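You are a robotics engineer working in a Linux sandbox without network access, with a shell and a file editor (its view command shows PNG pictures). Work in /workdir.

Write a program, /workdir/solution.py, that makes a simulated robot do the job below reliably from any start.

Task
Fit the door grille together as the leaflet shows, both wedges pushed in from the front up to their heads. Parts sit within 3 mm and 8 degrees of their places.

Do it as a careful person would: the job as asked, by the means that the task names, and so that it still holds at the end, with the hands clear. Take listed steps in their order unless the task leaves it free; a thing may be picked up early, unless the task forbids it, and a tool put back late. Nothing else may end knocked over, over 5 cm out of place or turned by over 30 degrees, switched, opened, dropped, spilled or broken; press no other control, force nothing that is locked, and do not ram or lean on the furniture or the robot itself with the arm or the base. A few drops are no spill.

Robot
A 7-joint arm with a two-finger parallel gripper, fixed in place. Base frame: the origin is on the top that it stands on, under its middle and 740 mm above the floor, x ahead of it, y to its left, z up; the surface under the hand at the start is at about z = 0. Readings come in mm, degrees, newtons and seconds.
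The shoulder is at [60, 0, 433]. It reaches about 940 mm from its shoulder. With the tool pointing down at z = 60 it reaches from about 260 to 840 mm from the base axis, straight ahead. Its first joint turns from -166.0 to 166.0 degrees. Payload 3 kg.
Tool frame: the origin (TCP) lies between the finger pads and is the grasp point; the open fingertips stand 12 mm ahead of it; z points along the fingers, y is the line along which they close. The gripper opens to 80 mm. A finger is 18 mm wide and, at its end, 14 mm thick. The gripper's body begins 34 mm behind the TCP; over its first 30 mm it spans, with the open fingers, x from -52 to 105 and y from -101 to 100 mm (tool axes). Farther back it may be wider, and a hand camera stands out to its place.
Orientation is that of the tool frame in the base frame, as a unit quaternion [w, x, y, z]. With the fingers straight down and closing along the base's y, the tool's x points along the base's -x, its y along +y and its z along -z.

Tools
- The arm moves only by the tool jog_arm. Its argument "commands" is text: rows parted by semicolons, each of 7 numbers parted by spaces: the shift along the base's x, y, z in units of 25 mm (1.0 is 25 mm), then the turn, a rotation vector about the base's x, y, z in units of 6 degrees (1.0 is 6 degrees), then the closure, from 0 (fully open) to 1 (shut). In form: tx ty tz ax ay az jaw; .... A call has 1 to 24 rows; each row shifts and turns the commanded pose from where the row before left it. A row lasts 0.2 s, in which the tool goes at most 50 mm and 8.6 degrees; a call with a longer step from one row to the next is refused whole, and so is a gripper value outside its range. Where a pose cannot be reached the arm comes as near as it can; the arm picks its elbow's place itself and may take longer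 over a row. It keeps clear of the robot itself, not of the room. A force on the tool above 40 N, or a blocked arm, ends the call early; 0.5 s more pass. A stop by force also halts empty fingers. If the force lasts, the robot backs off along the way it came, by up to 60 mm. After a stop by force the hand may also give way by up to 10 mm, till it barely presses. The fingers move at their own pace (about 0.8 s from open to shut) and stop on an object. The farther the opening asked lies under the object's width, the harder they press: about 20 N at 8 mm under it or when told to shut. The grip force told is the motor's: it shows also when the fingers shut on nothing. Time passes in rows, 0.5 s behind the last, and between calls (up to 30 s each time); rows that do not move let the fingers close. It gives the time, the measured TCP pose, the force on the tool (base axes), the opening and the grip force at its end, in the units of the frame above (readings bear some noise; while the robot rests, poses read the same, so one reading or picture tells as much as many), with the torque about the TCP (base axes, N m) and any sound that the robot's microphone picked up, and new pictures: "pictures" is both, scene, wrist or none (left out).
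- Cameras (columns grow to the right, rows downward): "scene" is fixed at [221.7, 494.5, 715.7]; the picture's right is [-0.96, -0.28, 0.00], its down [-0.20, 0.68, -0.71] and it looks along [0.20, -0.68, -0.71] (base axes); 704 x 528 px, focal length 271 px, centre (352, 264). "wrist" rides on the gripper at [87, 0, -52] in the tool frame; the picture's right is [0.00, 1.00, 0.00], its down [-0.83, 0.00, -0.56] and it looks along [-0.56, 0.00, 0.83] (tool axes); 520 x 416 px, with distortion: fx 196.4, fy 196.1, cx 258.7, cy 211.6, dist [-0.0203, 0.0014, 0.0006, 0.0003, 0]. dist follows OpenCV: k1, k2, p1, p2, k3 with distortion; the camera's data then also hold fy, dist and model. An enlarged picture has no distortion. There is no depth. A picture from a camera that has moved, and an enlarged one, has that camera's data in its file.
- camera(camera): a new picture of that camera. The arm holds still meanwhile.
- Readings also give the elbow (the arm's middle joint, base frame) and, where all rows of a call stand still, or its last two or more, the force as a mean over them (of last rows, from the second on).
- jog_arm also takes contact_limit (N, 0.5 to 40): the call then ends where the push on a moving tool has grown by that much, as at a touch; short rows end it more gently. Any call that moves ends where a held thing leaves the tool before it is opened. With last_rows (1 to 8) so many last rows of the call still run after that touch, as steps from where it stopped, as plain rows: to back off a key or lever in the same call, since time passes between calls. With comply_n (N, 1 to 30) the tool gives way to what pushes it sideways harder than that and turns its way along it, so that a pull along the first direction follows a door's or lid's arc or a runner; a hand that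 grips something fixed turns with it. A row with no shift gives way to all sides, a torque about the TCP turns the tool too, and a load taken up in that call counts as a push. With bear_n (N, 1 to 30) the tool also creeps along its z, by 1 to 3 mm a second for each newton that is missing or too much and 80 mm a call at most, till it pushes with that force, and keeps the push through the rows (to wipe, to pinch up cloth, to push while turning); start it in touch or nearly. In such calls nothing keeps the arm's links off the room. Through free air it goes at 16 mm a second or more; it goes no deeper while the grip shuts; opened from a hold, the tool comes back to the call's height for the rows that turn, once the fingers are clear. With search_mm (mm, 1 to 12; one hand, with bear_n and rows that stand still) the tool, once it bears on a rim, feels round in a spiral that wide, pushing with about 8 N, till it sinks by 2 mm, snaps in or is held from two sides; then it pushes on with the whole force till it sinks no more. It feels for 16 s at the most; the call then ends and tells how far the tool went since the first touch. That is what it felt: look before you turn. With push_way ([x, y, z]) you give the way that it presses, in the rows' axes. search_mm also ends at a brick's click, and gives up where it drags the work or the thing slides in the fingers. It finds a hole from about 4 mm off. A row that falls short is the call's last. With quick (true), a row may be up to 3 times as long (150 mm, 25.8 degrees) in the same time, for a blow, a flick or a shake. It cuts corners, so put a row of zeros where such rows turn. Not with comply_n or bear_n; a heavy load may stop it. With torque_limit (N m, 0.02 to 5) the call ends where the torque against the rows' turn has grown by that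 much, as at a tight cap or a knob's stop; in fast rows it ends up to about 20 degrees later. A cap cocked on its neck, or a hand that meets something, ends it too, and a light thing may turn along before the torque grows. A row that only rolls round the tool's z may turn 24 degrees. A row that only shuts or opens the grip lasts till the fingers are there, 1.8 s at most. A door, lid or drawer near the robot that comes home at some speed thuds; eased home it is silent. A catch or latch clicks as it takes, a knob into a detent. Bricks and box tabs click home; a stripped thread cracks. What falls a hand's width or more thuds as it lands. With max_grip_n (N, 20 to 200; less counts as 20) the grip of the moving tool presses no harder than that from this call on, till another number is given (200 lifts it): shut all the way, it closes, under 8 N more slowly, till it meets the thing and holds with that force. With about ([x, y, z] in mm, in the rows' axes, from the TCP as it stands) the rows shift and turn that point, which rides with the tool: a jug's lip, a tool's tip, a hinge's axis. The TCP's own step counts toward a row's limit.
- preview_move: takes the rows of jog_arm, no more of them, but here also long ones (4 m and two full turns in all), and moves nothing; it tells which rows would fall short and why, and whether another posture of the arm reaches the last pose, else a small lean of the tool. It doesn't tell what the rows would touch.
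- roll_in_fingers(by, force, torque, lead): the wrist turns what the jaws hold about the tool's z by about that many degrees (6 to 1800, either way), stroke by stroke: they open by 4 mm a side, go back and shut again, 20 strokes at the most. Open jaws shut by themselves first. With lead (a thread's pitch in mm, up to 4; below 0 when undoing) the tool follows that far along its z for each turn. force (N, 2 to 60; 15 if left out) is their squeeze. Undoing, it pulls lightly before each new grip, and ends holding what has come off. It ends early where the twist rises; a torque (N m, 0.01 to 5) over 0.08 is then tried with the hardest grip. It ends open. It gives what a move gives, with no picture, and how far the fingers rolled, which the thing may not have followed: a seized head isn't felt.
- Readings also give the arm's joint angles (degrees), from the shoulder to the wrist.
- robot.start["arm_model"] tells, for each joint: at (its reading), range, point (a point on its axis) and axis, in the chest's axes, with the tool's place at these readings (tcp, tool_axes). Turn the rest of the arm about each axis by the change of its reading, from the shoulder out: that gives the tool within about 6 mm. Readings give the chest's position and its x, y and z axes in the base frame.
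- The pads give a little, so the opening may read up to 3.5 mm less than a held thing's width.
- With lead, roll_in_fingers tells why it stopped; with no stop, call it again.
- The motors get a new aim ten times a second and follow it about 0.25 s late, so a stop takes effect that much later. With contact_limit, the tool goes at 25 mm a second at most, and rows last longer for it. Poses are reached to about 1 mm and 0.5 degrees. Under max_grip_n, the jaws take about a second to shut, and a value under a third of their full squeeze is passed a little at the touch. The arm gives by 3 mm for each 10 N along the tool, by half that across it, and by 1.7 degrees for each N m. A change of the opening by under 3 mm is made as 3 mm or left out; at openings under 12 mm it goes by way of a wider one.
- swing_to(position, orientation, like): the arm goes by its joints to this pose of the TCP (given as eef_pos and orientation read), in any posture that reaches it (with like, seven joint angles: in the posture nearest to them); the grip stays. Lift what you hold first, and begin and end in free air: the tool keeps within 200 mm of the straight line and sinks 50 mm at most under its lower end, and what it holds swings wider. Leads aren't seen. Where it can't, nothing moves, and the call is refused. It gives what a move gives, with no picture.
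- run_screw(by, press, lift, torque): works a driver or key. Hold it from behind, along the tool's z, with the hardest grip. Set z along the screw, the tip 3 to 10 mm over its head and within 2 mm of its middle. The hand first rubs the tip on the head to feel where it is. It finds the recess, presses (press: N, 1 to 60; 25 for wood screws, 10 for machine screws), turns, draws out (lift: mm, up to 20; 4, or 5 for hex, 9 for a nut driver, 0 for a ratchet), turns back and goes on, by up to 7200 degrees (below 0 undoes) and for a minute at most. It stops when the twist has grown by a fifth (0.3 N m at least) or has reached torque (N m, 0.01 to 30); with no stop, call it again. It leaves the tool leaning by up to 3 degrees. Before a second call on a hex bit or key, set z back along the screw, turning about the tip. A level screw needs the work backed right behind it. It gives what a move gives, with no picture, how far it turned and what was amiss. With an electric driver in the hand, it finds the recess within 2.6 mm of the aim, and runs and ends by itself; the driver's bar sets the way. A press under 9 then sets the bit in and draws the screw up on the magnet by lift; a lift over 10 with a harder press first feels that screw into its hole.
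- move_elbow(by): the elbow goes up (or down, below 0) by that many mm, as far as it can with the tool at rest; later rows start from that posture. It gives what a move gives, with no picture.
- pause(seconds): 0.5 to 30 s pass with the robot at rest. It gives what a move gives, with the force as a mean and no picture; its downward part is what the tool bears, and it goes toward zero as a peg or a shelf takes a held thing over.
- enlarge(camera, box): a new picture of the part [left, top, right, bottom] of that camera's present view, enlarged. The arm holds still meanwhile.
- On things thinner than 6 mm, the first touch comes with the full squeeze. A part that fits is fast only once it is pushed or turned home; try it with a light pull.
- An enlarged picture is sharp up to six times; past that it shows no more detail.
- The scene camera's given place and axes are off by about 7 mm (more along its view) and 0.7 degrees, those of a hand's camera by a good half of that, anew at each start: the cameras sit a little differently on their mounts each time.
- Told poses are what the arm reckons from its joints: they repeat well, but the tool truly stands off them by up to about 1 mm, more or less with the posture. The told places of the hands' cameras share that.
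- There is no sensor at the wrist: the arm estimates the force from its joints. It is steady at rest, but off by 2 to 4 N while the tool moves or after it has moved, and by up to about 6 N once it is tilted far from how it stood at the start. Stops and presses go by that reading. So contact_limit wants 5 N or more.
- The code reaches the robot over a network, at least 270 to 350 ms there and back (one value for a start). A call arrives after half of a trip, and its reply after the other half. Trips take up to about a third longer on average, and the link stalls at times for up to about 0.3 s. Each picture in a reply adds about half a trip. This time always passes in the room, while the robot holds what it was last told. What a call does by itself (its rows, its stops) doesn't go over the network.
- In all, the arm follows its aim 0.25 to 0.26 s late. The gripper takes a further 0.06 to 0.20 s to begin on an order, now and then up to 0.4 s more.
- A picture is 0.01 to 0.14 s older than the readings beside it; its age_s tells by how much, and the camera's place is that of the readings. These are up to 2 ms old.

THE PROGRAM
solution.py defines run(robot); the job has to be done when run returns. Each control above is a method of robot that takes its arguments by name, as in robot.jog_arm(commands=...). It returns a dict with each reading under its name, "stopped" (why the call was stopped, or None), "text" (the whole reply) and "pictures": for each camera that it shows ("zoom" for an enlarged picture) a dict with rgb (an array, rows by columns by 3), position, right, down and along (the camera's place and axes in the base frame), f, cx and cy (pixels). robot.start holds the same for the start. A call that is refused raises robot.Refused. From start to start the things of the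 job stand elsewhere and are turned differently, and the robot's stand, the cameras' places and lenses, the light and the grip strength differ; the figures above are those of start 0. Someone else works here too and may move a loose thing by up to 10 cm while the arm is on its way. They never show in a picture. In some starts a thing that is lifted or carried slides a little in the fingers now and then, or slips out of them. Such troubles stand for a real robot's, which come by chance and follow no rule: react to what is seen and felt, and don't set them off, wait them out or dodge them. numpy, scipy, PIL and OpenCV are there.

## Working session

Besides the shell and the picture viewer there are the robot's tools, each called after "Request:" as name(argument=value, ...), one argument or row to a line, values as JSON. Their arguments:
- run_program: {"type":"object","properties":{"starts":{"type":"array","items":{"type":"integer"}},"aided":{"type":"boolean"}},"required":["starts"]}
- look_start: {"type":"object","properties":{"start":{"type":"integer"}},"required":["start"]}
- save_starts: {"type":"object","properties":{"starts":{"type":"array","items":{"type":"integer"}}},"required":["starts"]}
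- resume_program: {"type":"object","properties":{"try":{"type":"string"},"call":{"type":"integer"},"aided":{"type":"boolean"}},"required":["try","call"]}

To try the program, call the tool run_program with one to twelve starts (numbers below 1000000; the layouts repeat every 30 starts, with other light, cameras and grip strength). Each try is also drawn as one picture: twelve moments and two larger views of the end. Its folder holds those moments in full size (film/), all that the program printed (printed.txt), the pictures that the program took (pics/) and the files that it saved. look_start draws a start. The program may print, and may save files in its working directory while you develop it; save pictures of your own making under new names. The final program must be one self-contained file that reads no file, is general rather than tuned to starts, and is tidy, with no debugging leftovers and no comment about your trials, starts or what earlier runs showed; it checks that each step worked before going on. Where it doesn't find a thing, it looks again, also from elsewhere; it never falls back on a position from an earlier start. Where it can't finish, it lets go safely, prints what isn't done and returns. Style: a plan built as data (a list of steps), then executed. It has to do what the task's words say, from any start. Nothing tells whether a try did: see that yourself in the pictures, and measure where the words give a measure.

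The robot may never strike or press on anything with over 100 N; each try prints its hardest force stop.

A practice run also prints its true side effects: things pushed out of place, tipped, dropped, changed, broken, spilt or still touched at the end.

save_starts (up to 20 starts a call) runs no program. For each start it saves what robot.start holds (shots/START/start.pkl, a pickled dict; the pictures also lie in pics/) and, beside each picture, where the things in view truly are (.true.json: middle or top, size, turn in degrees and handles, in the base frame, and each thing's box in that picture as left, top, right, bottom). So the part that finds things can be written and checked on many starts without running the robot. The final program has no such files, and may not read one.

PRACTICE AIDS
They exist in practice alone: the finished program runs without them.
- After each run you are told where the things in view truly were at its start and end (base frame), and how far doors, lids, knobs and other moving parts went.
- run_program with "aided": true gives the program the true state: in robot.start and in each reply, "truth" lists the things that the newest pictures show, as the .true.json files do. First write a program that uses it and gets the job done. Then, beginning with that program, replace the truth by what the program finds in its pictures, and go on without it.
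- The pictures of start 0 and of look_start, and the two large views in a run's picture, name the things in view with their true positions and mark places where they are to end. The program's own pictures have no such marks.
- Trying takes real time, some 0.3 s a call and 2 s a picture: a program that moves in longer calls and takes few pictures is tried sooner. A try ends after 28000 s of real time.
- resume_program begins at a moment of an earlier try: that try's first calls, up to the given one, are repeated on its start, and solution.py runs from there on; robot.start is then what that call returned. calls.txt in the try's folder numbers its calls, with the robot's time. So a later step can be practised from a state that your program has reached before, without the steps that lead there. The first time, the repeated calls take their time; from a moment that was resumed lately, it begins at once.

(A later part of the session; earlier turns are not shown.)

Request:
run_program(
  starts=[0,3,5,8],
)

```text
start 0: the program crashed; ended at 42 s after 19 calls; force stops 0; side effects: none; picture: runs/009_start0/film.png
truly, at the start (base frame, mm): twisted picket middle [815.0, 10.0, 95.0], turned 180.0 degrees; ball finial middle [476.0, -41.0, 21.0], turned 157.0 degrees; beaded picket middle [705.0, 10.0, 95.0], turned -180.0 degrees; bud finial middle [239.0, 275.0, 22.0], turned -32.0 degrees; twisted picket middle [760.0, 10.0, 95.0], turned 180.0 degrees; ball finial middle [270.0, 67.0, 21.0], turned 71.0 degrees; copper ring middle [790.0, 170.0, 29.0], turned 180.0 degrees; copper ring middle [790.0, 110.0, 29.0], turned 180.0 degrees; copper ring middle [710.0, 170.0, 29.0], turned 180.0 degrees; copper ring middle [710.0, 110.0, 29.0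], turned 180.0 degrees; slotted rail middle [449.0, 153.0, 16.0], turned 179.0 degrees; cap rail middle [470.0, 207.0, 16.0], turned 180.0 degrees; brass wedge middle [301.0, 255.0, 10.0], turned 179.0 degrees; brass wedge middle [190.0, 153.0, 10.0], turned -168.0 degrees; leaflet middle [570.0, -242.0, 133.0], turned 179.0 degrees
truly, at the end (base frame, mm): twisted picket middle [815.0, 10.0, 95.0], turned 180.0 degrees; ball finial middle [476.0, -41.0, 21.0], turned 157.0 degrees; beaded picket middle [705.0, 10.0, 95.0], turned -180.0 degrees; bud finial middle [239.0, 275.0, 22.0], turned -32.0 degrees; twisted picket middle [760.0, 10.0, 95.0], turned 180.0 degrees; ball finial middle [270.0, 67.0, 21.0], turned 71.0 degrees; copper ring middle [790.0, 170.0, 29.0], turned 180.0 degrees; copper ring middle [790.0, 110.0, 29.0], turned 180.0 degrees; copper ring middle [710.0, 170.0, 29.0], turned 180.0 degrees; copper ring middle [710.0, 110.0, 29.0], turned 180.0 degrees; slotted rail middle [449.0, 153.0, 16.0], turned 179.0 degrees; cap rail middle [470.0, 207.0, 16.0], turned 180.0 degrees; brass wedge middle [301.0, 255.0, 10.0], turned 179.0 degrees; brass wedge middle [190.0, 153.0, 10.0], turned -168.0 degrees; leaflet middle [570.0, -242.0, 133.0], turned 179.0 degrees
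 2.9] None fk [-0.41 -0.26 -0.26]
line (0, 0, -20) dt 2.90 err [-0.27 -0.14  0.5 ] [ 0.    0.   -0.08] q [-16.4, -16.9, 0.0, 150.0, 0.0, 47.0, -2.0] F [0.7, -0.5, 2.9] None fk [-0.55 -0.42 -0.28]
line (0, 0, 0) dt 1.40 err [-0.27 -0.24  0.6 ] [ 0.    0.   -0.08] q [-16.4, -16.9, 0.0, 149.9, 0.0, 47.0, -2.0] F [0.7, -0.3, 2.8] None fk [ 0.13 -0.52  0.36]
line (0, 1, -10) dt 1.80 err [-0.37 -0.14  0.  ] [ 0.    0.   -0.08] q [-16.3, -15.8, 0.1, 150.6, 0.0, 45.2, -1.9] F [0.3, 0.3, 2.7] None fk [ 0.4  -0.24  0.66]
line (0, -0.5, -10) dt 1.90 err [0.03 0.36 0.3 ] [ 0.    0.   -0.08] q [-16.3, -14.6, 0.1, 151.2, 0.0, 43.4, -1.8] F [0.8, -0.2, 2.3] None fk [ 0.01 -0.24  0.14]
line (0, 0, 100) dt 1.60 err [-0.47 -0.14  0.4 ] [0.   0.   0.03] q [-16.1, -23.6, -0.2, 143.3, -0.1, 60.3, -1.9] F [0.8, -0.7, 1.1] None fk [-0.11 -0.35 -0.22]
ik [-11.11  14.24   0.   106.97  16.06  51.56 -66.07]
swing dt 2.70 err [ 0.4  -0.23  0.2 ] [-0.09  0.   -0.04] q [-9.5, 14.3, -1.7, 106.8, 16.5, 51.7, -66.3] F [0.0, -1.1, 2.2] None fk [0.25 0.43 0.4 ]
line (0, 0, -60) dt 2.20 err [-0.1   0.37 -0.2 ] [-0.03 -0.09 -0.15] q [-9.7, 18.4, -1.0, 110.3, 18.3, 44.3, -68.6] F [0.3, 0.6, 1.6] None fk [ 0.05  0.27 -0.16]
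line (0, 0, 60) dt 1.70 err [-0.1  -0.13  0.3 ] [-0.03 -0.09 -0.15] q [-9.7, 14.2, -1.5, 107.0, 16.4, 51.5, -66.1] F [-0.6, -0.2, 1.0] None fk [ 0.26 -0.01  0.07]
no ik
ik [-16.42 -27.27   0.   146.4   -0.01  60.87  77.86]
swing dt 4.40 err [-0.19  0.42  0.4 ] [-0.08 -0.08 -0.01] q [-17.1, -27.4, 0.7, 146.5, 0.3, 60.8, 77.6] F [2.5, 0.4, 1.0] None fk [-0.01 -0.04 -0.23]
arc dt 9.80 err [ 0.1   0.07 -0.4 ] [0.22 0.12 0.15] q [-7.0, 14.4, -4.5, 106.7, 17.6, 52.1, -67.2] F [0.6, -0.7, 2.2] None fk [ 0.11 -0.18  0.51]
  ik [-11.11  14.24   0.   106.97  16.06  51.56 -66.07]
Traceback (most recent call last):
  File "solution.py", line 225, in run
    arc(B@P(700,80,400,60,-15),3); arc(B@P(350,-80,420,120,30),3); arc(B@P(450,0,430,-80,0),3); arc(B@P(470,0,430),3)
                                   ~~~^^^^^^^^^^^^^^^^^^^^^^^^^^^
  File "solution.py", line 215, in arc
    q0=ch.solve(S['aim']); q1=ch.solve(T); n=int(np.abs(q1-q0).max()/4)+2
                                                        ~~^~~
TypeError: unsupported operand type(s) for -: 'NoneType' and 'float'

start 3: the program ran to its end; ended at 76 s after 28 calls; force stops 0; side effects: none; picture: runs/009_start3/film.png
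truly, at the start (base frame, mm): twisted picket middle [10.0, -815.0, 95.0], turned 90.0 degrees; ball finial middle [96.0, -269.0, 21.0], turned 143.0 degrees; beaded picket middle [10.0, -705.0, 95.0], turned 90.0 degrees; bud finial middle [-10.0, -392.0, 22.0], turned 40.0 degrees; twisted picket middle [10.0, -760.0, 95.0], turned 90.0 degrees; ball finial middle [-22.0, -296.0, 21.0], turned -168.0 degrees; copper ring middle [170.0, -790.0, 29.0], turned 90.0 degrees; copper ring middle [110.0, -790.0, 29.0], turned 90.0 degrees; copper ring middle [170.0, -710.0, 29.0], turned 90.0 degrees; copper ring middle [110.0, -710.0, 29.0], turned 90.0 degrees; slotted rail middle [128.0, -447.0, 16.0], turned 88.0 degrees; cap rail middle [207.0, -470.0, 16.0], turned 90.0 degrees; brass wedge middle [222.0, -220.0, 10.0], turned 99.0 degrees; brass wedge middle [236.0, -271.0, 10.0], turned 59.0 degrees; leaflet middle [-242.0, -528.0, 133.0], turned 97.0 degrees
truly, at the end (base frame, mm): twisted picket middle [10.0, -815.0, 95.0], turned 90.0 degrees; ball finial middle [96.0, -269.0, 21.0], turned 143.0 degrees; beaded picket middle [10.0, -705.0, 95.0], turned 90.0 degrees; bud finial middle [-10.0, -392.0, 22.0], turned 40.0 degrees; twisted picket middle [10.0, -760.0, 95.0], turned 90.0 degrees; ball finial middle [-22.0, -296.0, 21.0], turned -168.0 degrees; copper ring middle [170.0, -790.0, 29.0], turned 90.0 degrees; copper ring middle [110.0, -790.0, 29.0], turned 90.0 degrees; copper ring middle [170.0, -710.0, 29.0], turned 90.0 degrees; copper ring middle [110.0, -710.0, 29.0], turned 90.0 degrees; slotted rail middle [128.0, -447.0, 16.0], turned 88.0 degrees; cap rail middle [207.0, -470.0, 16.0], turned 90.0 degrees; brass wedge middle [222.0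, -220.0, 10.0], turned 99.0 degrees; brass wedge middle [236.0, -271.0, 10.0], turned 59.0 degrees; leaflet middle [-242.0, -528.0, 133.0], turned 97.0 degrees
0, 0, 100) dt 1.80 err [-0.04  0.36  0.1 ] [ 0.16 -0.   -0.05] q [-95.6, -12.0, -4.9, 132.2, -1.2, 59.8, -6.3] F [1.2, 0.9, -1.5] None fk [-0.65  0.14 -0.04]
ik [-94.58  25.13   0.    90.62  15.53  57.85 -68.73]
swing dt 2.40 err [ 0.08 -0.26  0.  ] [ 0.12  0.08 -0.21] q [-96.8, 25.2, 2.7, 90.6, 14.0, 57.6, -67.7] F [-1.4, 1.8, 0.5] None fk [-0.17 -0.13 -0.15]
line (0, 0, -60) dt 2.30 err [ 0.08  0.24 -0.1 ] [ 0.14  0.2  -0.07] q [-96.5, 28.6, 2.6, 94.3, 15.1, 50.9, -69.7] F [-1.0, 2.5, 0.4] None fk [-0.49  0.39 -0.51]
line (0, 0, 60) dt 1.60 err [0.18 0.44 0.  ] [ 0.14  0.2  -0.07] q [-96.0, 25.1, 1.8, 90.6, 14.4, 57.9, -68.0] F [1.7, 2.0, -1.0] None fk [ 0.51 -0.03  0.35]
ik [-110.08  -39.58    0.    163.69  -33.79   38.1  -112.99]
swing dt 3.10 err [-0.28  0.48 -0.5 ] [-0.14 -0.02  0.16] q [-107.0, -39.7, -3.4, 163.6, -36.7, 39.0, -111.3] F [-2.1, 1.5, 1.1] None fk [-0.39  0.34  0.12]
ik [-100.94  -15.26    0.    135.58   -0.     59.67   72.48]
swing dt 5.30 err [0.16 0.49 0.1 ] [ 0.    0.   -0.14] q [-100.6, -15.3, -0.4, 135.6, -0.1, 59.7, 72.8] F [1.2, 1.8, -1.0] None fk [-0.71 -0.18  0.01]
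arc dt 9.80 err [-0.12 -0.06 -0.2 ] [ 0.11  0.1  -0.07] q [-96.8, 25.2, 2.6, 90.6, 14.1, 57.8, -67.9] F [-0.3, 1.9, 0.7] None fk [-0.67  0.33 -0.31]
  ik [-94.58  25.13   0.    90.62  15.53  57.85 -68.73]
arc dt 5.40 err [ 0.42 -0.02 -0.4 ] [0.02 0.28 0.12] q [-107.1, -39.6, -3.0, 163.5, -37.0, 39.1, -110.7] F [-0.3, 2.1, 0.8] None fk [-0.5   0.1   0.46]
  ik [-110.08  -39.58    0.    163.69  -33.79   38.1  -112.99]
arc dt 12.70 err [ 0.46 -0.41  0.5 ] [-0.13  0.22 -0.14] q [-133.3, -17.9, 30.6, 135.4, 10.2, 60.3, 64.6] F [-0.6, 1.2, -2.8] None fk [-0.4  -0.11  0.28]
  ik [-100.94  -15.26    0.    135.58   -0.     59.67   72.48]
arc dt 5.70 err [-0.34 -1.44 -0.4 ] [ 0.08  0.08 -0.05] q [-122.4, -12.3, 20.8, 131.7, 4.9, 60.0, -11.0] F [0.4, 2.2, 2.1] None fk [-0.35  0.11  0.13]
  ik [-100.63  -11.79    0.    132.05   -0.     59.73   -7.21]
line (0, 0, -60) dt 1.60 err [-0.34 -0.44  0.  ] [ 0.08  0.08 -0.05] q [-121.2, -7.9, 20.3, 136.8, 3.3, 50.8, -9.7] F [0.0, 1.8, 1.8] None fk [-0.39  0.41 -0.21]
line (0, 0, 0) dt 1.50 err [-0.34 -0.44  0.1 ] [ 0.08  0.08 -0.05] q [-121.2, -7.9, 20.3, 136.8, 3.4, 50.8, -9.7] F [0.0, 1.9, 1.5] None fk [-0.21  0.36 -0.31]
ik [-100.63   -7.52    0.    136.95   -0.     50.57   -7.21]
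swing dt 1.80 err [-0.04 -0.34  0.  ] [ 0.08  0.08 -0.05] q [-99.2, -7.4, -1.4, 136.8, -0.4, 50.7, -6.8] F [-1.8, 2.9, -0.4] None fk [-0.21 -0.   -0.12]

start 5: the program crashed; ended at 42 s after 19 calls; force stops 0; side effects: none; picture: runs/009_start5/film.png
truly, at the start (base frame, mm): twisted picket middle [442.0, -711.0, 95.0], turned 135.0 degrees; ball finial middle [150.0, -516.0, 21.0], turned -57.0 degrees; beaded picket middle [364.0, -633.0, 95.0], turned 135.0 degrees; bud finial middle [52.0, -292.0, 22.0], turned 74.0 degrees; twisted picket middle [403.0, -672.0, 95.0], turned 135.0 degrees; ball finial middle [192.0, -117.0, 21.0], turned -92.0 degrees; copper ring middle [537.0, -580.0, 29.0], turned 135.0 degrees; copper ring middle [495.0, -622.0, 29.0], turned 135.0 degrees; copper ring middle [481.0, -523.0, 29.0], turned 135.0 degrees; copper ring middle [438.0, -566.0, 29.0], turned 135.0 degrees; slotted rail middle [303.0, -387.0, 16.0], turned 139.0 degrees; cap rail middle [337.0, -327.0, 16.0], turned 135.0 degrees; brass wedge middle [161.0, -191.0, 10.0], turned 109.0 degrees; brass wedge middle [172.0, -77.0, 10.0], turned 144.0 degrees
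truly, at the end (base frame, mm): twisted picket middle [442.0, -711.0, 95.0], turned 135.0 degrees; ball finial middle [150.0, -516.0, 21.0], turned -57.0 degrees; beaded picket middle [364.0, -633.0, 95.0], turned 135.0 degrees; bud finial middle [52.0, -292.0, 22.0], turned 74.0 degrees; twisted picket middle [403.0, -672.0, 95.0], turned 135.0 degrees; ball finial middle [192.0, -117.0, 21.0], turned -92.0 degrees; copper ring middle [537.0, -580.0, 29.0], turned 135.0 degrees; copper ring middle [495.0, -622.0, 29.0], turned 135.0 degrees; copper ring middle [481.0, -523.0, 29.0], turned 135.0 degrees; copper ring middle [438.0, -566.0, 29.0], turned 135.0 degrees; slotted rail middle [303.0, -387.0, 16.0], turned 139.0 degrees; cap rail middle [337.0, -327.0, 16.0], turned 135.0 degrees; brass wedge middle [161.0, -191.0, 10.0], turned 109.0 degrees; brass wedge middle [172.0, -77.0, 10.0], turned 144.0 degrees
 [-0.09 -0.49  0.16]
line (0, 0, -20) dt 2.90 err [ 0.43 -0.23  0.6 ] [0.14 0.07 0.25] q [-39.0, -14.8, -1.9, 147.8, -0.5, 47.1, -4.6] F [-0.4, -0.2, 1.7] None fk [ 0.55 -0.07  0.05]
line (0, 0, 0) dt 1.40 err [ 0.43 -0.23  0.8 ] [0.14 0.07 0.25] q [-39.0, -14.8, -1.9, 147.8, -0.5, 47.1, -4.6] F [-0.4, -0.2, 1.6] None fk [ 0.55 -0.07 -0.15]
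line (0, 1, -10) dt 1.90 err [-0.17 -0.53  0.  ] [0.14 0.07 0.25] q [-39.0, -13.8, -1.9, 148.7, -0.5, 45.3, -4.6] F [-1.0, -1.1, 1.3] None fk [ 0.02  0.26 -0.59]
line (0, -0.5, -10) dt 1.80 err [ 0.03  0.27 -0.1 ] [0.14 0.07 0.25] q [-38.9, -12.7, -2.0, 149.2, -0.5, 43.6, -4.6] F [-1.2, -1.3, 1.2] None fk [ 0.28 -0.36  0.37]
line (0, 0, 100) dt 1.60 err [-0.67  0.57  0.3 ] [0.14 0.07 0.14] q [-38.5, -21.7, -2.3, 141.5, -0.9, 60.3, -4.2] F [-0.7, -0.5, -0.8] None fk [-0.29 -0.39  0.09]
ik [-34.94  15.76   0.   104.65  16.14  52.8  -67.83]
swing dt 2.60 err [ 0.2   0.21 -0.2 ] [0.21 0.13 0.04] q [-35.7, 15.9, 0.9, 104.5, 15.9, 53.0, -67.6] F [-0.6, -0.7, -2.0] None fk [ 0.42  0.73 -0.45]
line (0, 0, -60) dt 2.20 err [0.   0.11 0.4 ] [ 0.11  0.11 -0.09] q [-35.7, 19.8, 1.2, 107.9, 17.5, 45.8, -69.8] F [-0.4, -0.9, 0.8] None fk [-0.08 -0.01 -0.01]
line (0, 0, 60) dt 1.70 err [-0.6   0.01  0.1 ] [ 0.11  0.11 -0.09] q [-35.6, 15.8, 0.6, 104.6, 16.0, 52.9, -67.6] F [-0.7, -0.7, -1.1] None fk [-0.01 -0.77 -0.29]
no ik
ik [-41.17 -25.22   0.   144.66  -0.    60.56  74.97]
swing dt 4.40 err [-0.02 -0.02 -0.2 ] [-0.25 -0.02  0.25] q [-41.1, -25.2, 0.0, 144.7, -0.2, 60.4, 74.9] F [0.4, -1.2, -1.1] None fk [ 0.31 -0.17 -0.06]
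arc dt 9.60 err [0.1  0.11 0.3 ] [ 0.14 -0.12  0.02] q [-31.1, 15.8, -4.2, 104.6, 17.7, 53.1, -68.8] F [-0.6, -1.7, 0.9] None fk [-0.04  0.24 -0.34]
  ik [-34.94  15.76   0.   104.65  16.14  52.8  -67.83]
Traceback (most recent call last):
  File "solution.py", line 225, in run
    arc(B@P(700,80,400,60,-15),3); arc(B@P(350,-80,420,120,30),3); arc(B@P(450,0,430,-80,0),3); arc(B@P(470,0,430),3)
                                   ~~~^^^^^^^^^^^^^^^^^^^^^^^^^^^
  File "solution.py", line 215, in arc
    q0=ch.solve(S['aim']); q1=ch.solve(T); n=int(np.abs(q1-q0).max()/4)+2
                                                        ~~^~~
TypeError: unsupported operand type(s) for -: 'NoneType' and 'float'

start 8: the program ran to its end; ended at 78 s after 29 calls; force stops 0; side effects: none; picture: runs/009_start8/film.png
truly, at the start (base frame, mm): twisted picket middle [711.0, 442.0, 95.0], turned -135.0 degrees; ball finial middle [248.0, 360.0, 21.0], turned 134.0 degrees; beaded picket middle [633.0, 364.0, 95.0], turned -135.0 degrees; bud finial middle [438.0, 286.0, 22.0], turned 90.0 degrees; twisted picket middle [672.0, 403.0, 95.0], turned -135.0 degrees; ball finial middle [161.0, 267.0, 21.0], turned 139.0 degrees; copper ring middle [580.0, 537.0, 29.0], turned -135.0 degrees; copper ring middle [622.0, 495.0, 29.0], turned -135.0 degrees; copper ring middle [523.0, 481.0, 29.0], turned -135.0 degrees; copper ring middle [566.0, 438.0, 29.0], turned -135.0 degrees; slotted rail middle [372.0, 294.0, 16.0], turned -135.0 degrees; cap rail middle [327.0, 337.0, 16.0], turned -135.0 degrees; brass wedge middle [236.0, 106.0, 10.0], turned -140.0 degrees; brass wedge middle [271.0, 152.0, 10.0], turned -119.0 degrees
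truly, at the end (base frame, mm): twisted picket middle [711.0, 442.0, 95.0], turned -135.0 degrees; ball finial middle [248.0, 360.0, 21.0], turned 134.0 degrees; beaded picket middle [633.0, 364.0, 95.0], turned -135.0 degrees; bud finial middle [438.0, 286.0, 22.0], turned 90.0 degrees; twisted picket middle [672.0, 403.0, 95.0], turned -135.0 degrees; ball finial middle [161.0, 267.0, 21.0], turned 139.0 degrees; copper ring middle [580.0, 537.0, 29.0], turned -135.0 degrees; copper ring middle [622.0, 495.0, 29.0], turned -135.0 degrees; copper ring middle [523.0, 481.0, 29.0], turned -135.0 degrees; copper ring middle [566.0, 438.0, 29.0], turned -135.0 degrees; slotted rail middle [372.0, 294.0, 16.0], turned -135.0 degrees; cap rail middle [327.0, 337.0, 16.0], turned -135.0 degrees; brass wedge middle [236.0, 106.0, 10.0], turned -140.0 degrees; brass wedge middle [271.0, 152.0, 10.0], turned -119.0 degrees
0.4, 43.4, 5.5] F [0.9, -0.3, -1.0] None fk [0.7 0.5 0.7]
line (0, 0, 100) dt 1.70 err [-0.05 -0.78  0.3 ] [0.17 0.2  0.09] q [51.0, -20.1, 1.2, 140.1, 0.7, 60.0, 5.2] F [2.3, 0.8, -0.7] None fk [ 0.04 -0.2   0.22]
ik [ 54.8   18.01   0.   101.81  15.    51.75 -60.23]
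swing dt 2.60 err [-0.34  0.58 -0.5 ] [ 0.04 -0.12 -0.04] q [52.1, 18.0, 3.0, 101.9, 13.7, 51.4, -59.4] F [0.4, 0.3, -0.5] None fk [ 0.84 -0.55  0.65]
line (0, 0, -60) dt 2.30 err [-0.44 -0.22  0.3 ] [ 0.14 -0.18 -0.12] q [51.6, 21.9, 4.0, 105.4, 14.6, 44.0, -61.1] F [0.4, 1.0, -2.3] None fk [-0.1   0.63 -0.07]
line (0, 0, 60) dt 1.80 err [-0.04 -0.32 -0.4 ] [ 0.14 -0.18 -0.12] q [51.1, 17.9, 4.2, 102.1, 13.3, 51.2, -59.1] F [1.0, 0.5, -1.3] None fk [-0.57  0.51  0.64]
ik [ 52.25 -53.18   0.   169.22 -33.52  55.57 -97.04]
swing dt 3.10 err [0.02 0.07 0.3 ] [ 0.  -0.   0.1] q [52.0, -53.3, 0.3, 169.2, -33.3, 55.5, -97.3] F [-0.9, 0.9, -1.8] None fk [0.05 0.13 0.72]
ik [ 52.67 -23.69   0.   143.38   0.01  60.32  86.09]
swing dt 5.30 err [-0.01  0.25  0.  ] [-0.25 -0.04  0.07] q [49.6, -23.6, 2.9, 143.2, 1.1, 60.5, 85.1] F [-0.7, -0.4, 1.0] None fk [ 0.56 -0.2   0.28]
arc dt 10.00 err [ 0.36 -0.12 -0.7 ] [ 0.14 -0.2   0.04] q [54.9, 18.0, -0.1, 102.0, 15.0, 51.4, -60.4] F [1.2, 1.6, -1.4] None fk [-0.02  0.04 -0.19]
  ik [ 54.8   18.01   0.   101.81  15.    51.75 -60.23]
arc dt 5.30 err [ 0.62 -0.03  0.1 ] [ 0.09  0.24 -0.12] q [51.9, -53.1, 0.2, 169.2, -33.2, 55.5, -97.2] F [-0.6, 0.8, -1.9] None fk [-0.21 -0.39 -0.34]
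  ik [ 52.25 -53.18   0.   169.22 -33.52  55.57 -97.04]
arc dt 13.00 err [-1.01  0.05  0.1 ] [-0.22  0.07  0.18] q [15.6, -28.9, 34.4, 142.8, 17.7, 63.0, 71.4] F [1.0, 0.7, 0.2] None fk [-0.28 -0.08 -0.12]
  ik [ 52.67 -23.69   0.   143.38   0.01  60.32  86.09]
arc dt 7.00 err [-1.35  0.82  0.2 ] [-0.15  0.06  0.09] q [28.6, -21.6, 22.5, 139.8, 9.2, 60.8, -1.6] F [0.6, -0.1, 0.1] None fk [ 0.25  0.1  -0.09]
  ik [ 52.37 -20.03   0.   140.12   0.    59.91   5.79]
line (0, 0, -60) dt 1.80 err [-0.75  0.92 -0.5 ] [-0.15  0.06  0.09] q [28.2, -16.7, 24.1, 145.0, 8.6, 50.9, -0.7] F [-0.4, -0.1, -1.4] None fk [ 0.11 -0.24 -0.05]
line (0, 0, 0) dt 1.50 err [-0.85  0.92 -0.7 ] [-0.15  0.06  0.09] q [28.3, -16.7, 24.1, 145.0, 8.6, 50.8, -0.7] F [-0.1, -0.2, -1.4] None fk [-0.13  0.48  0.3 ]
ik [ 52.37 -15.49   0.   145.31   0.    50.19   5.79]
swing dt 1.70 err [-0.45 -0.48  0.5 ] [ 0.26 -0.01  0.09] q [49.3, -15.8, 3.0, 145.5, 1.1, 50.0, 4.8] F [-0.9, 0.5, -1.2] None fk [0.55 0.04 0.51]
```

```bash
cd /workdir; ls -la --time-style=full-iso runs/009_start*/ | grep -E "start|printed|calls|film.png"; cut -c1-150 runs/009_start3/printed.txt | head -16;  cut -c1-150 runs/009_start8/printed.txt | head -16; head -c 1500 runs/009_start3/calls.txt
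```

```text
runs/009_start0/:
-rw-r--r--  1 agent agent     334 1970-01-01 00:00:00.000000000 +0000 calls.txt
-rw-r--r--  1 agent agent 1093495 1970-01-01 00:00:00.000000000 +0000 film.png
-rw-r--r--  1 agent agent    4016 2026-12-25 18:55:16.569190406 +0000 printed.txt
runs/009_start3/:
-rw-r--r--  1 agent agent     498 1970-01-01 00:00:00.000000000 +0000 calls.txt
-rw-r--r--  1 agent agent 1293010 1970-01-01 00:00:00.000000000 +0000 film.png
-rw-r--r--  1 agent agent    4756 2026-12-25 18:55:58.185191927 +0000 printed.txt
runs/009_start5/:
-rw-r--r--  1 agent agent     334 1970-01-01 00:00:00.000000000 +0000 calls.txt
-rw-r--r--  1 agent agent 1137191 1970-01-01 00:00:00.000000000 +0000 film.png
-rw-r--r--  1 agent agent    4028 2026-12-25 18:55:17.069190424 +0000 printed.txt
runs/009_start8/:
-rw-r--r--  1 agent agent     516 1970-01-01 00:00:00.000000000 +0000 calls.txt
-rw-r--r--  1 agent agent 1202980 1970-01-01 00:00:00.000000000 +0000 film.png
-rw-r--r--  1 agent agent    4576 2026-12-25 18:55:58.925191954 +0000 printed.txt
ik [-100.63  -11.79    0.    132.05   -0.     59.73   -7.21]
swing dt 3.10 err [ 0.56 -0.34  0.3 ] [ 0.16 -0.   -0.13] q [-98.4, -11.8, -2.1, 131.9, -0.5, 59.9, -6.6] F [-0.4, 2.1, 0.2] None fk [-0.32  0.02  0.6
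ik [-100.64  -11.84    0.    132.11   -0.     59.73   -7.22]
tiny dt 1.10 err [-0.24  0.16  0.3 ] [ 0.16 -0.   -0.05] q [-98.4, -11.8, -2.1, 132.0, -0.5, 59.9, -6.8] F [0.4, 1.2, 0.5] None fk [ 0.59 -0.21 -0.13]
ik [-100.65  -11.93    0.    132.2    -0.     59.72   -7.23]
tiny dt 1.00 err [-0.04 -0.54  0.2 ] [ 0.16 -0.   -0.05] q [-98.4, -11.8, -2.1, 132.0, -0.5, 59.9, -6.7] F [0.4, 1.3, 0.6] None fk [ 0.39 -0.01 -0.03]
ik [-100.63  -11.76    0.    132.02   -0.     59.73   -7.2 ]
tiny dt 1.00 err [-0.04  0.46  0.3 ] [ 0.16 -0.   -0.05] q [-98.4, -11.8, -2.1, 132.0, -0.5, 59.9, -6.7] F [0.3, 1.4, 0.6] None fk [ 0.39 -0.01 -0.13]
ik [-100.57  -11.77    0.    132.03   -0.     59.73   -7.15]
tiny dt 1.00 err [-0.54  0.46  0.3 ] [ 0.16 -0.   -0.05] q [-98.4, -11.8, -2.1, 132.0, -0.5, 59.9, -6.7] F [0.2, 1.5, 0.6] None fk [ 0.39 -0.01 -0.13]
ik [-100.62  -11.83    0.    132.09   -0.     59.73   -7.2 ]
tiny dt 1.10 err [-0.14  0.06  0.2 ] [ 0.16 -0.   -0.05] q [-98.4, -11.8, -2.1, 132.0, -0.5, 59.9, -6.7] F [0.3, 1.3, 0.7] None fk [ 0.39 -0.01 -0.03]
line (0, 0, -40) dt 1.60 err [-0.44 -0.44 -0.2 ] [ 0.16 -0.   -0.05] q [-97.8, -9.1, -2.8, 135.4, -0.6, 53.8, -6.8] F [-0.3, 2.3, -0.9] None fk [0.02 
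line (0, 0, -20) dt 2.80 err [-0.34 -0.04  0.1 ] [ 0.16 -0.   -0.05] q [-97.5, -7.5, -3.1, 136.9, -0.6, 50.7, -6.8] F [-0.8, 1.2, 0.7] None fk [ 0.1  
line (0, 0, -20) dt 2.80 err [-0.04  0.36  0.3 ] [ 0.16 -0.    0.03] q [-97.2, -5.8, -3.4, 138.2, -0.5, 47.7, -6.8] F [-0.8, 3.3, -0.4] None fk [ 0.1 
line (0, 0, 0) dt 1.50 err [-0.14  0.26  0.5 ] [ 0.16 -0.   -0.05] q [-97.2, -5.8, -3.4, 138.2, -0.5, 47.6, -6.8] F [-0.7, 3.2, -0.4] None fk [ 0.14 -
ik [ 52.37 -20.03   0.   140.12   0.    59.91   5.79]
swing dt 2.00 err [ 0.45 -0.18 -0.4 ] [0.17 0.2  0.19] q [54.7, -20.0, -2.3, 140.1, -0.7, 59.8, 6.2] F [1.3, -1.1, 0.2] None fk [0.19 0.38 0.38]
ik [ 52.4  -19.98   0.   140.08   0.    59.91   5.82]
tiny dt 1.10 err [ 0.55 -0.48 -0.4 ] [0.11 0.05 0.09] q [52.5, -20.0, -0.2, 140.1, 0.1, 59.8, 5.7] F [1.1, -1.5, 0.6] None fk [-0.02  0.46  0.51]
ik [ 52.44 -19.91   0.   140.02   0.    59.9    5.86]
tiny dt 1.10 err [ 0.05  0.02 -0.1 ] [0.11 0.05 0.09] q [52.5, -19.9, -0.1, 140.0, 0.1, 59.9, 5.7] F [0.6, -1.1, 0.2] None fk [0.04 0.05 0.1 ]
ik [ 52.36 -20.06   0.   140.15   0.    59.92   5.77]
tiny dt 1.10 err [-0.15 -0.28 -0.1 ] [0.17 0.2  0.09] q [52.5, -20.1, -0.1, 140.2, 0.1, 59.8, 5.7] F [0.8, -0.4, -0.3] None fk [-0.23  0.74  0.15]
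ik [ 52.31 -20.     0.   140.1    0.    59.91   5.72]
tiny dt 1.10 err [-0.65 -0.28 -0.3 ] [0.17 0.2  0.09] q [52.5, -20.1, -0.1, 140.2, 0.1, 59.9, 5.7] F [0.9, -0.4, -0.4] None fk [-0.45  0.45  0.2 ]
ik [ 52.38 -19.99   0.   140.09   0.    59.91   5.8 ]
tiny dt 1.30 err [ 0.05  0.52 -0.4 ] [0.11 0.05 0.09] q [52.5, -19.9, -0.1, 140.1, 0.1, 59.8, 5.7] F [1.2, -0.5, -0.1] None fk [-0.19 -0.02 -0.25]
line (0, 0, -40) dt 1.60 err [ 0.05 -0.18  0.1 ] [0.17 0.2  0.09] q [52.2, -17.2, 0.2, 143.7, 0.3, 53.5, 5.6] F [0.3, 0.1, 0.0] None fk [-0.51  0.6   
line (0, 0, -20) dt 2.90 err [ 0.25 -0.08  0.2 ] [0.17 0.2  0.09] q [52.0, -15.4, 0.3, 145.2, 0.3, 50.2, 5.5] F [1.8, 0.4, 0.4] None fk [ 0.18  0.23 -
line (0, 0, -20) dt 3.00 err [ 0.35  0.02 -0.2 ] [0.11 0.05 0.09] q [51.8, -13.4, 0.4, 146.6, 0.3, 46.8, 5.5] F [2.4, -0.5, -2.1] None fk [ 0.74 -0.42
line (0, 0, 0) dt 1.40 err [ 0.35  0.02 -0.1 ] [0.17 0.2  0.09] q [51.9, -13.4, 0.4, 146.6, 0.3, 46.8, 5.5] F [2.4, -0.5, -2.1] None fk [ 0.15  0.04 -
1 3.1 s swing_to
2 4.2 s swing_to
3 5.2 s swing_to
4 6.2 s swing_to
5 7.2 s swing_to
6 8.3 s swing_to
7 9.9 s jog_arm
8 12.7 s jog_arm
9 15.5 s jog_arm
10 17.0 s jog_arm
11 18.8 s jog_arm
12 20.6 s jog_arm
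13 22.4 s jog_arm
14 24.8 s swing_to
15 27.1 s jog_arm
16 28.7 s jog_arm
17 31.8 s swing_to
18 37.1 s swing_to
19 42.8 s jog_arm
20 46.9 s jog_arm
21 52.3 s jog_arm
22 58.0 s jog_arm
23 63.6 s jog_arm
24 65.0 s jog_arm
25 70.7 s jog_arm
26 72.3 s jog_arm
27 73.8 s jog_arm
28 75.6 s swing_to
```

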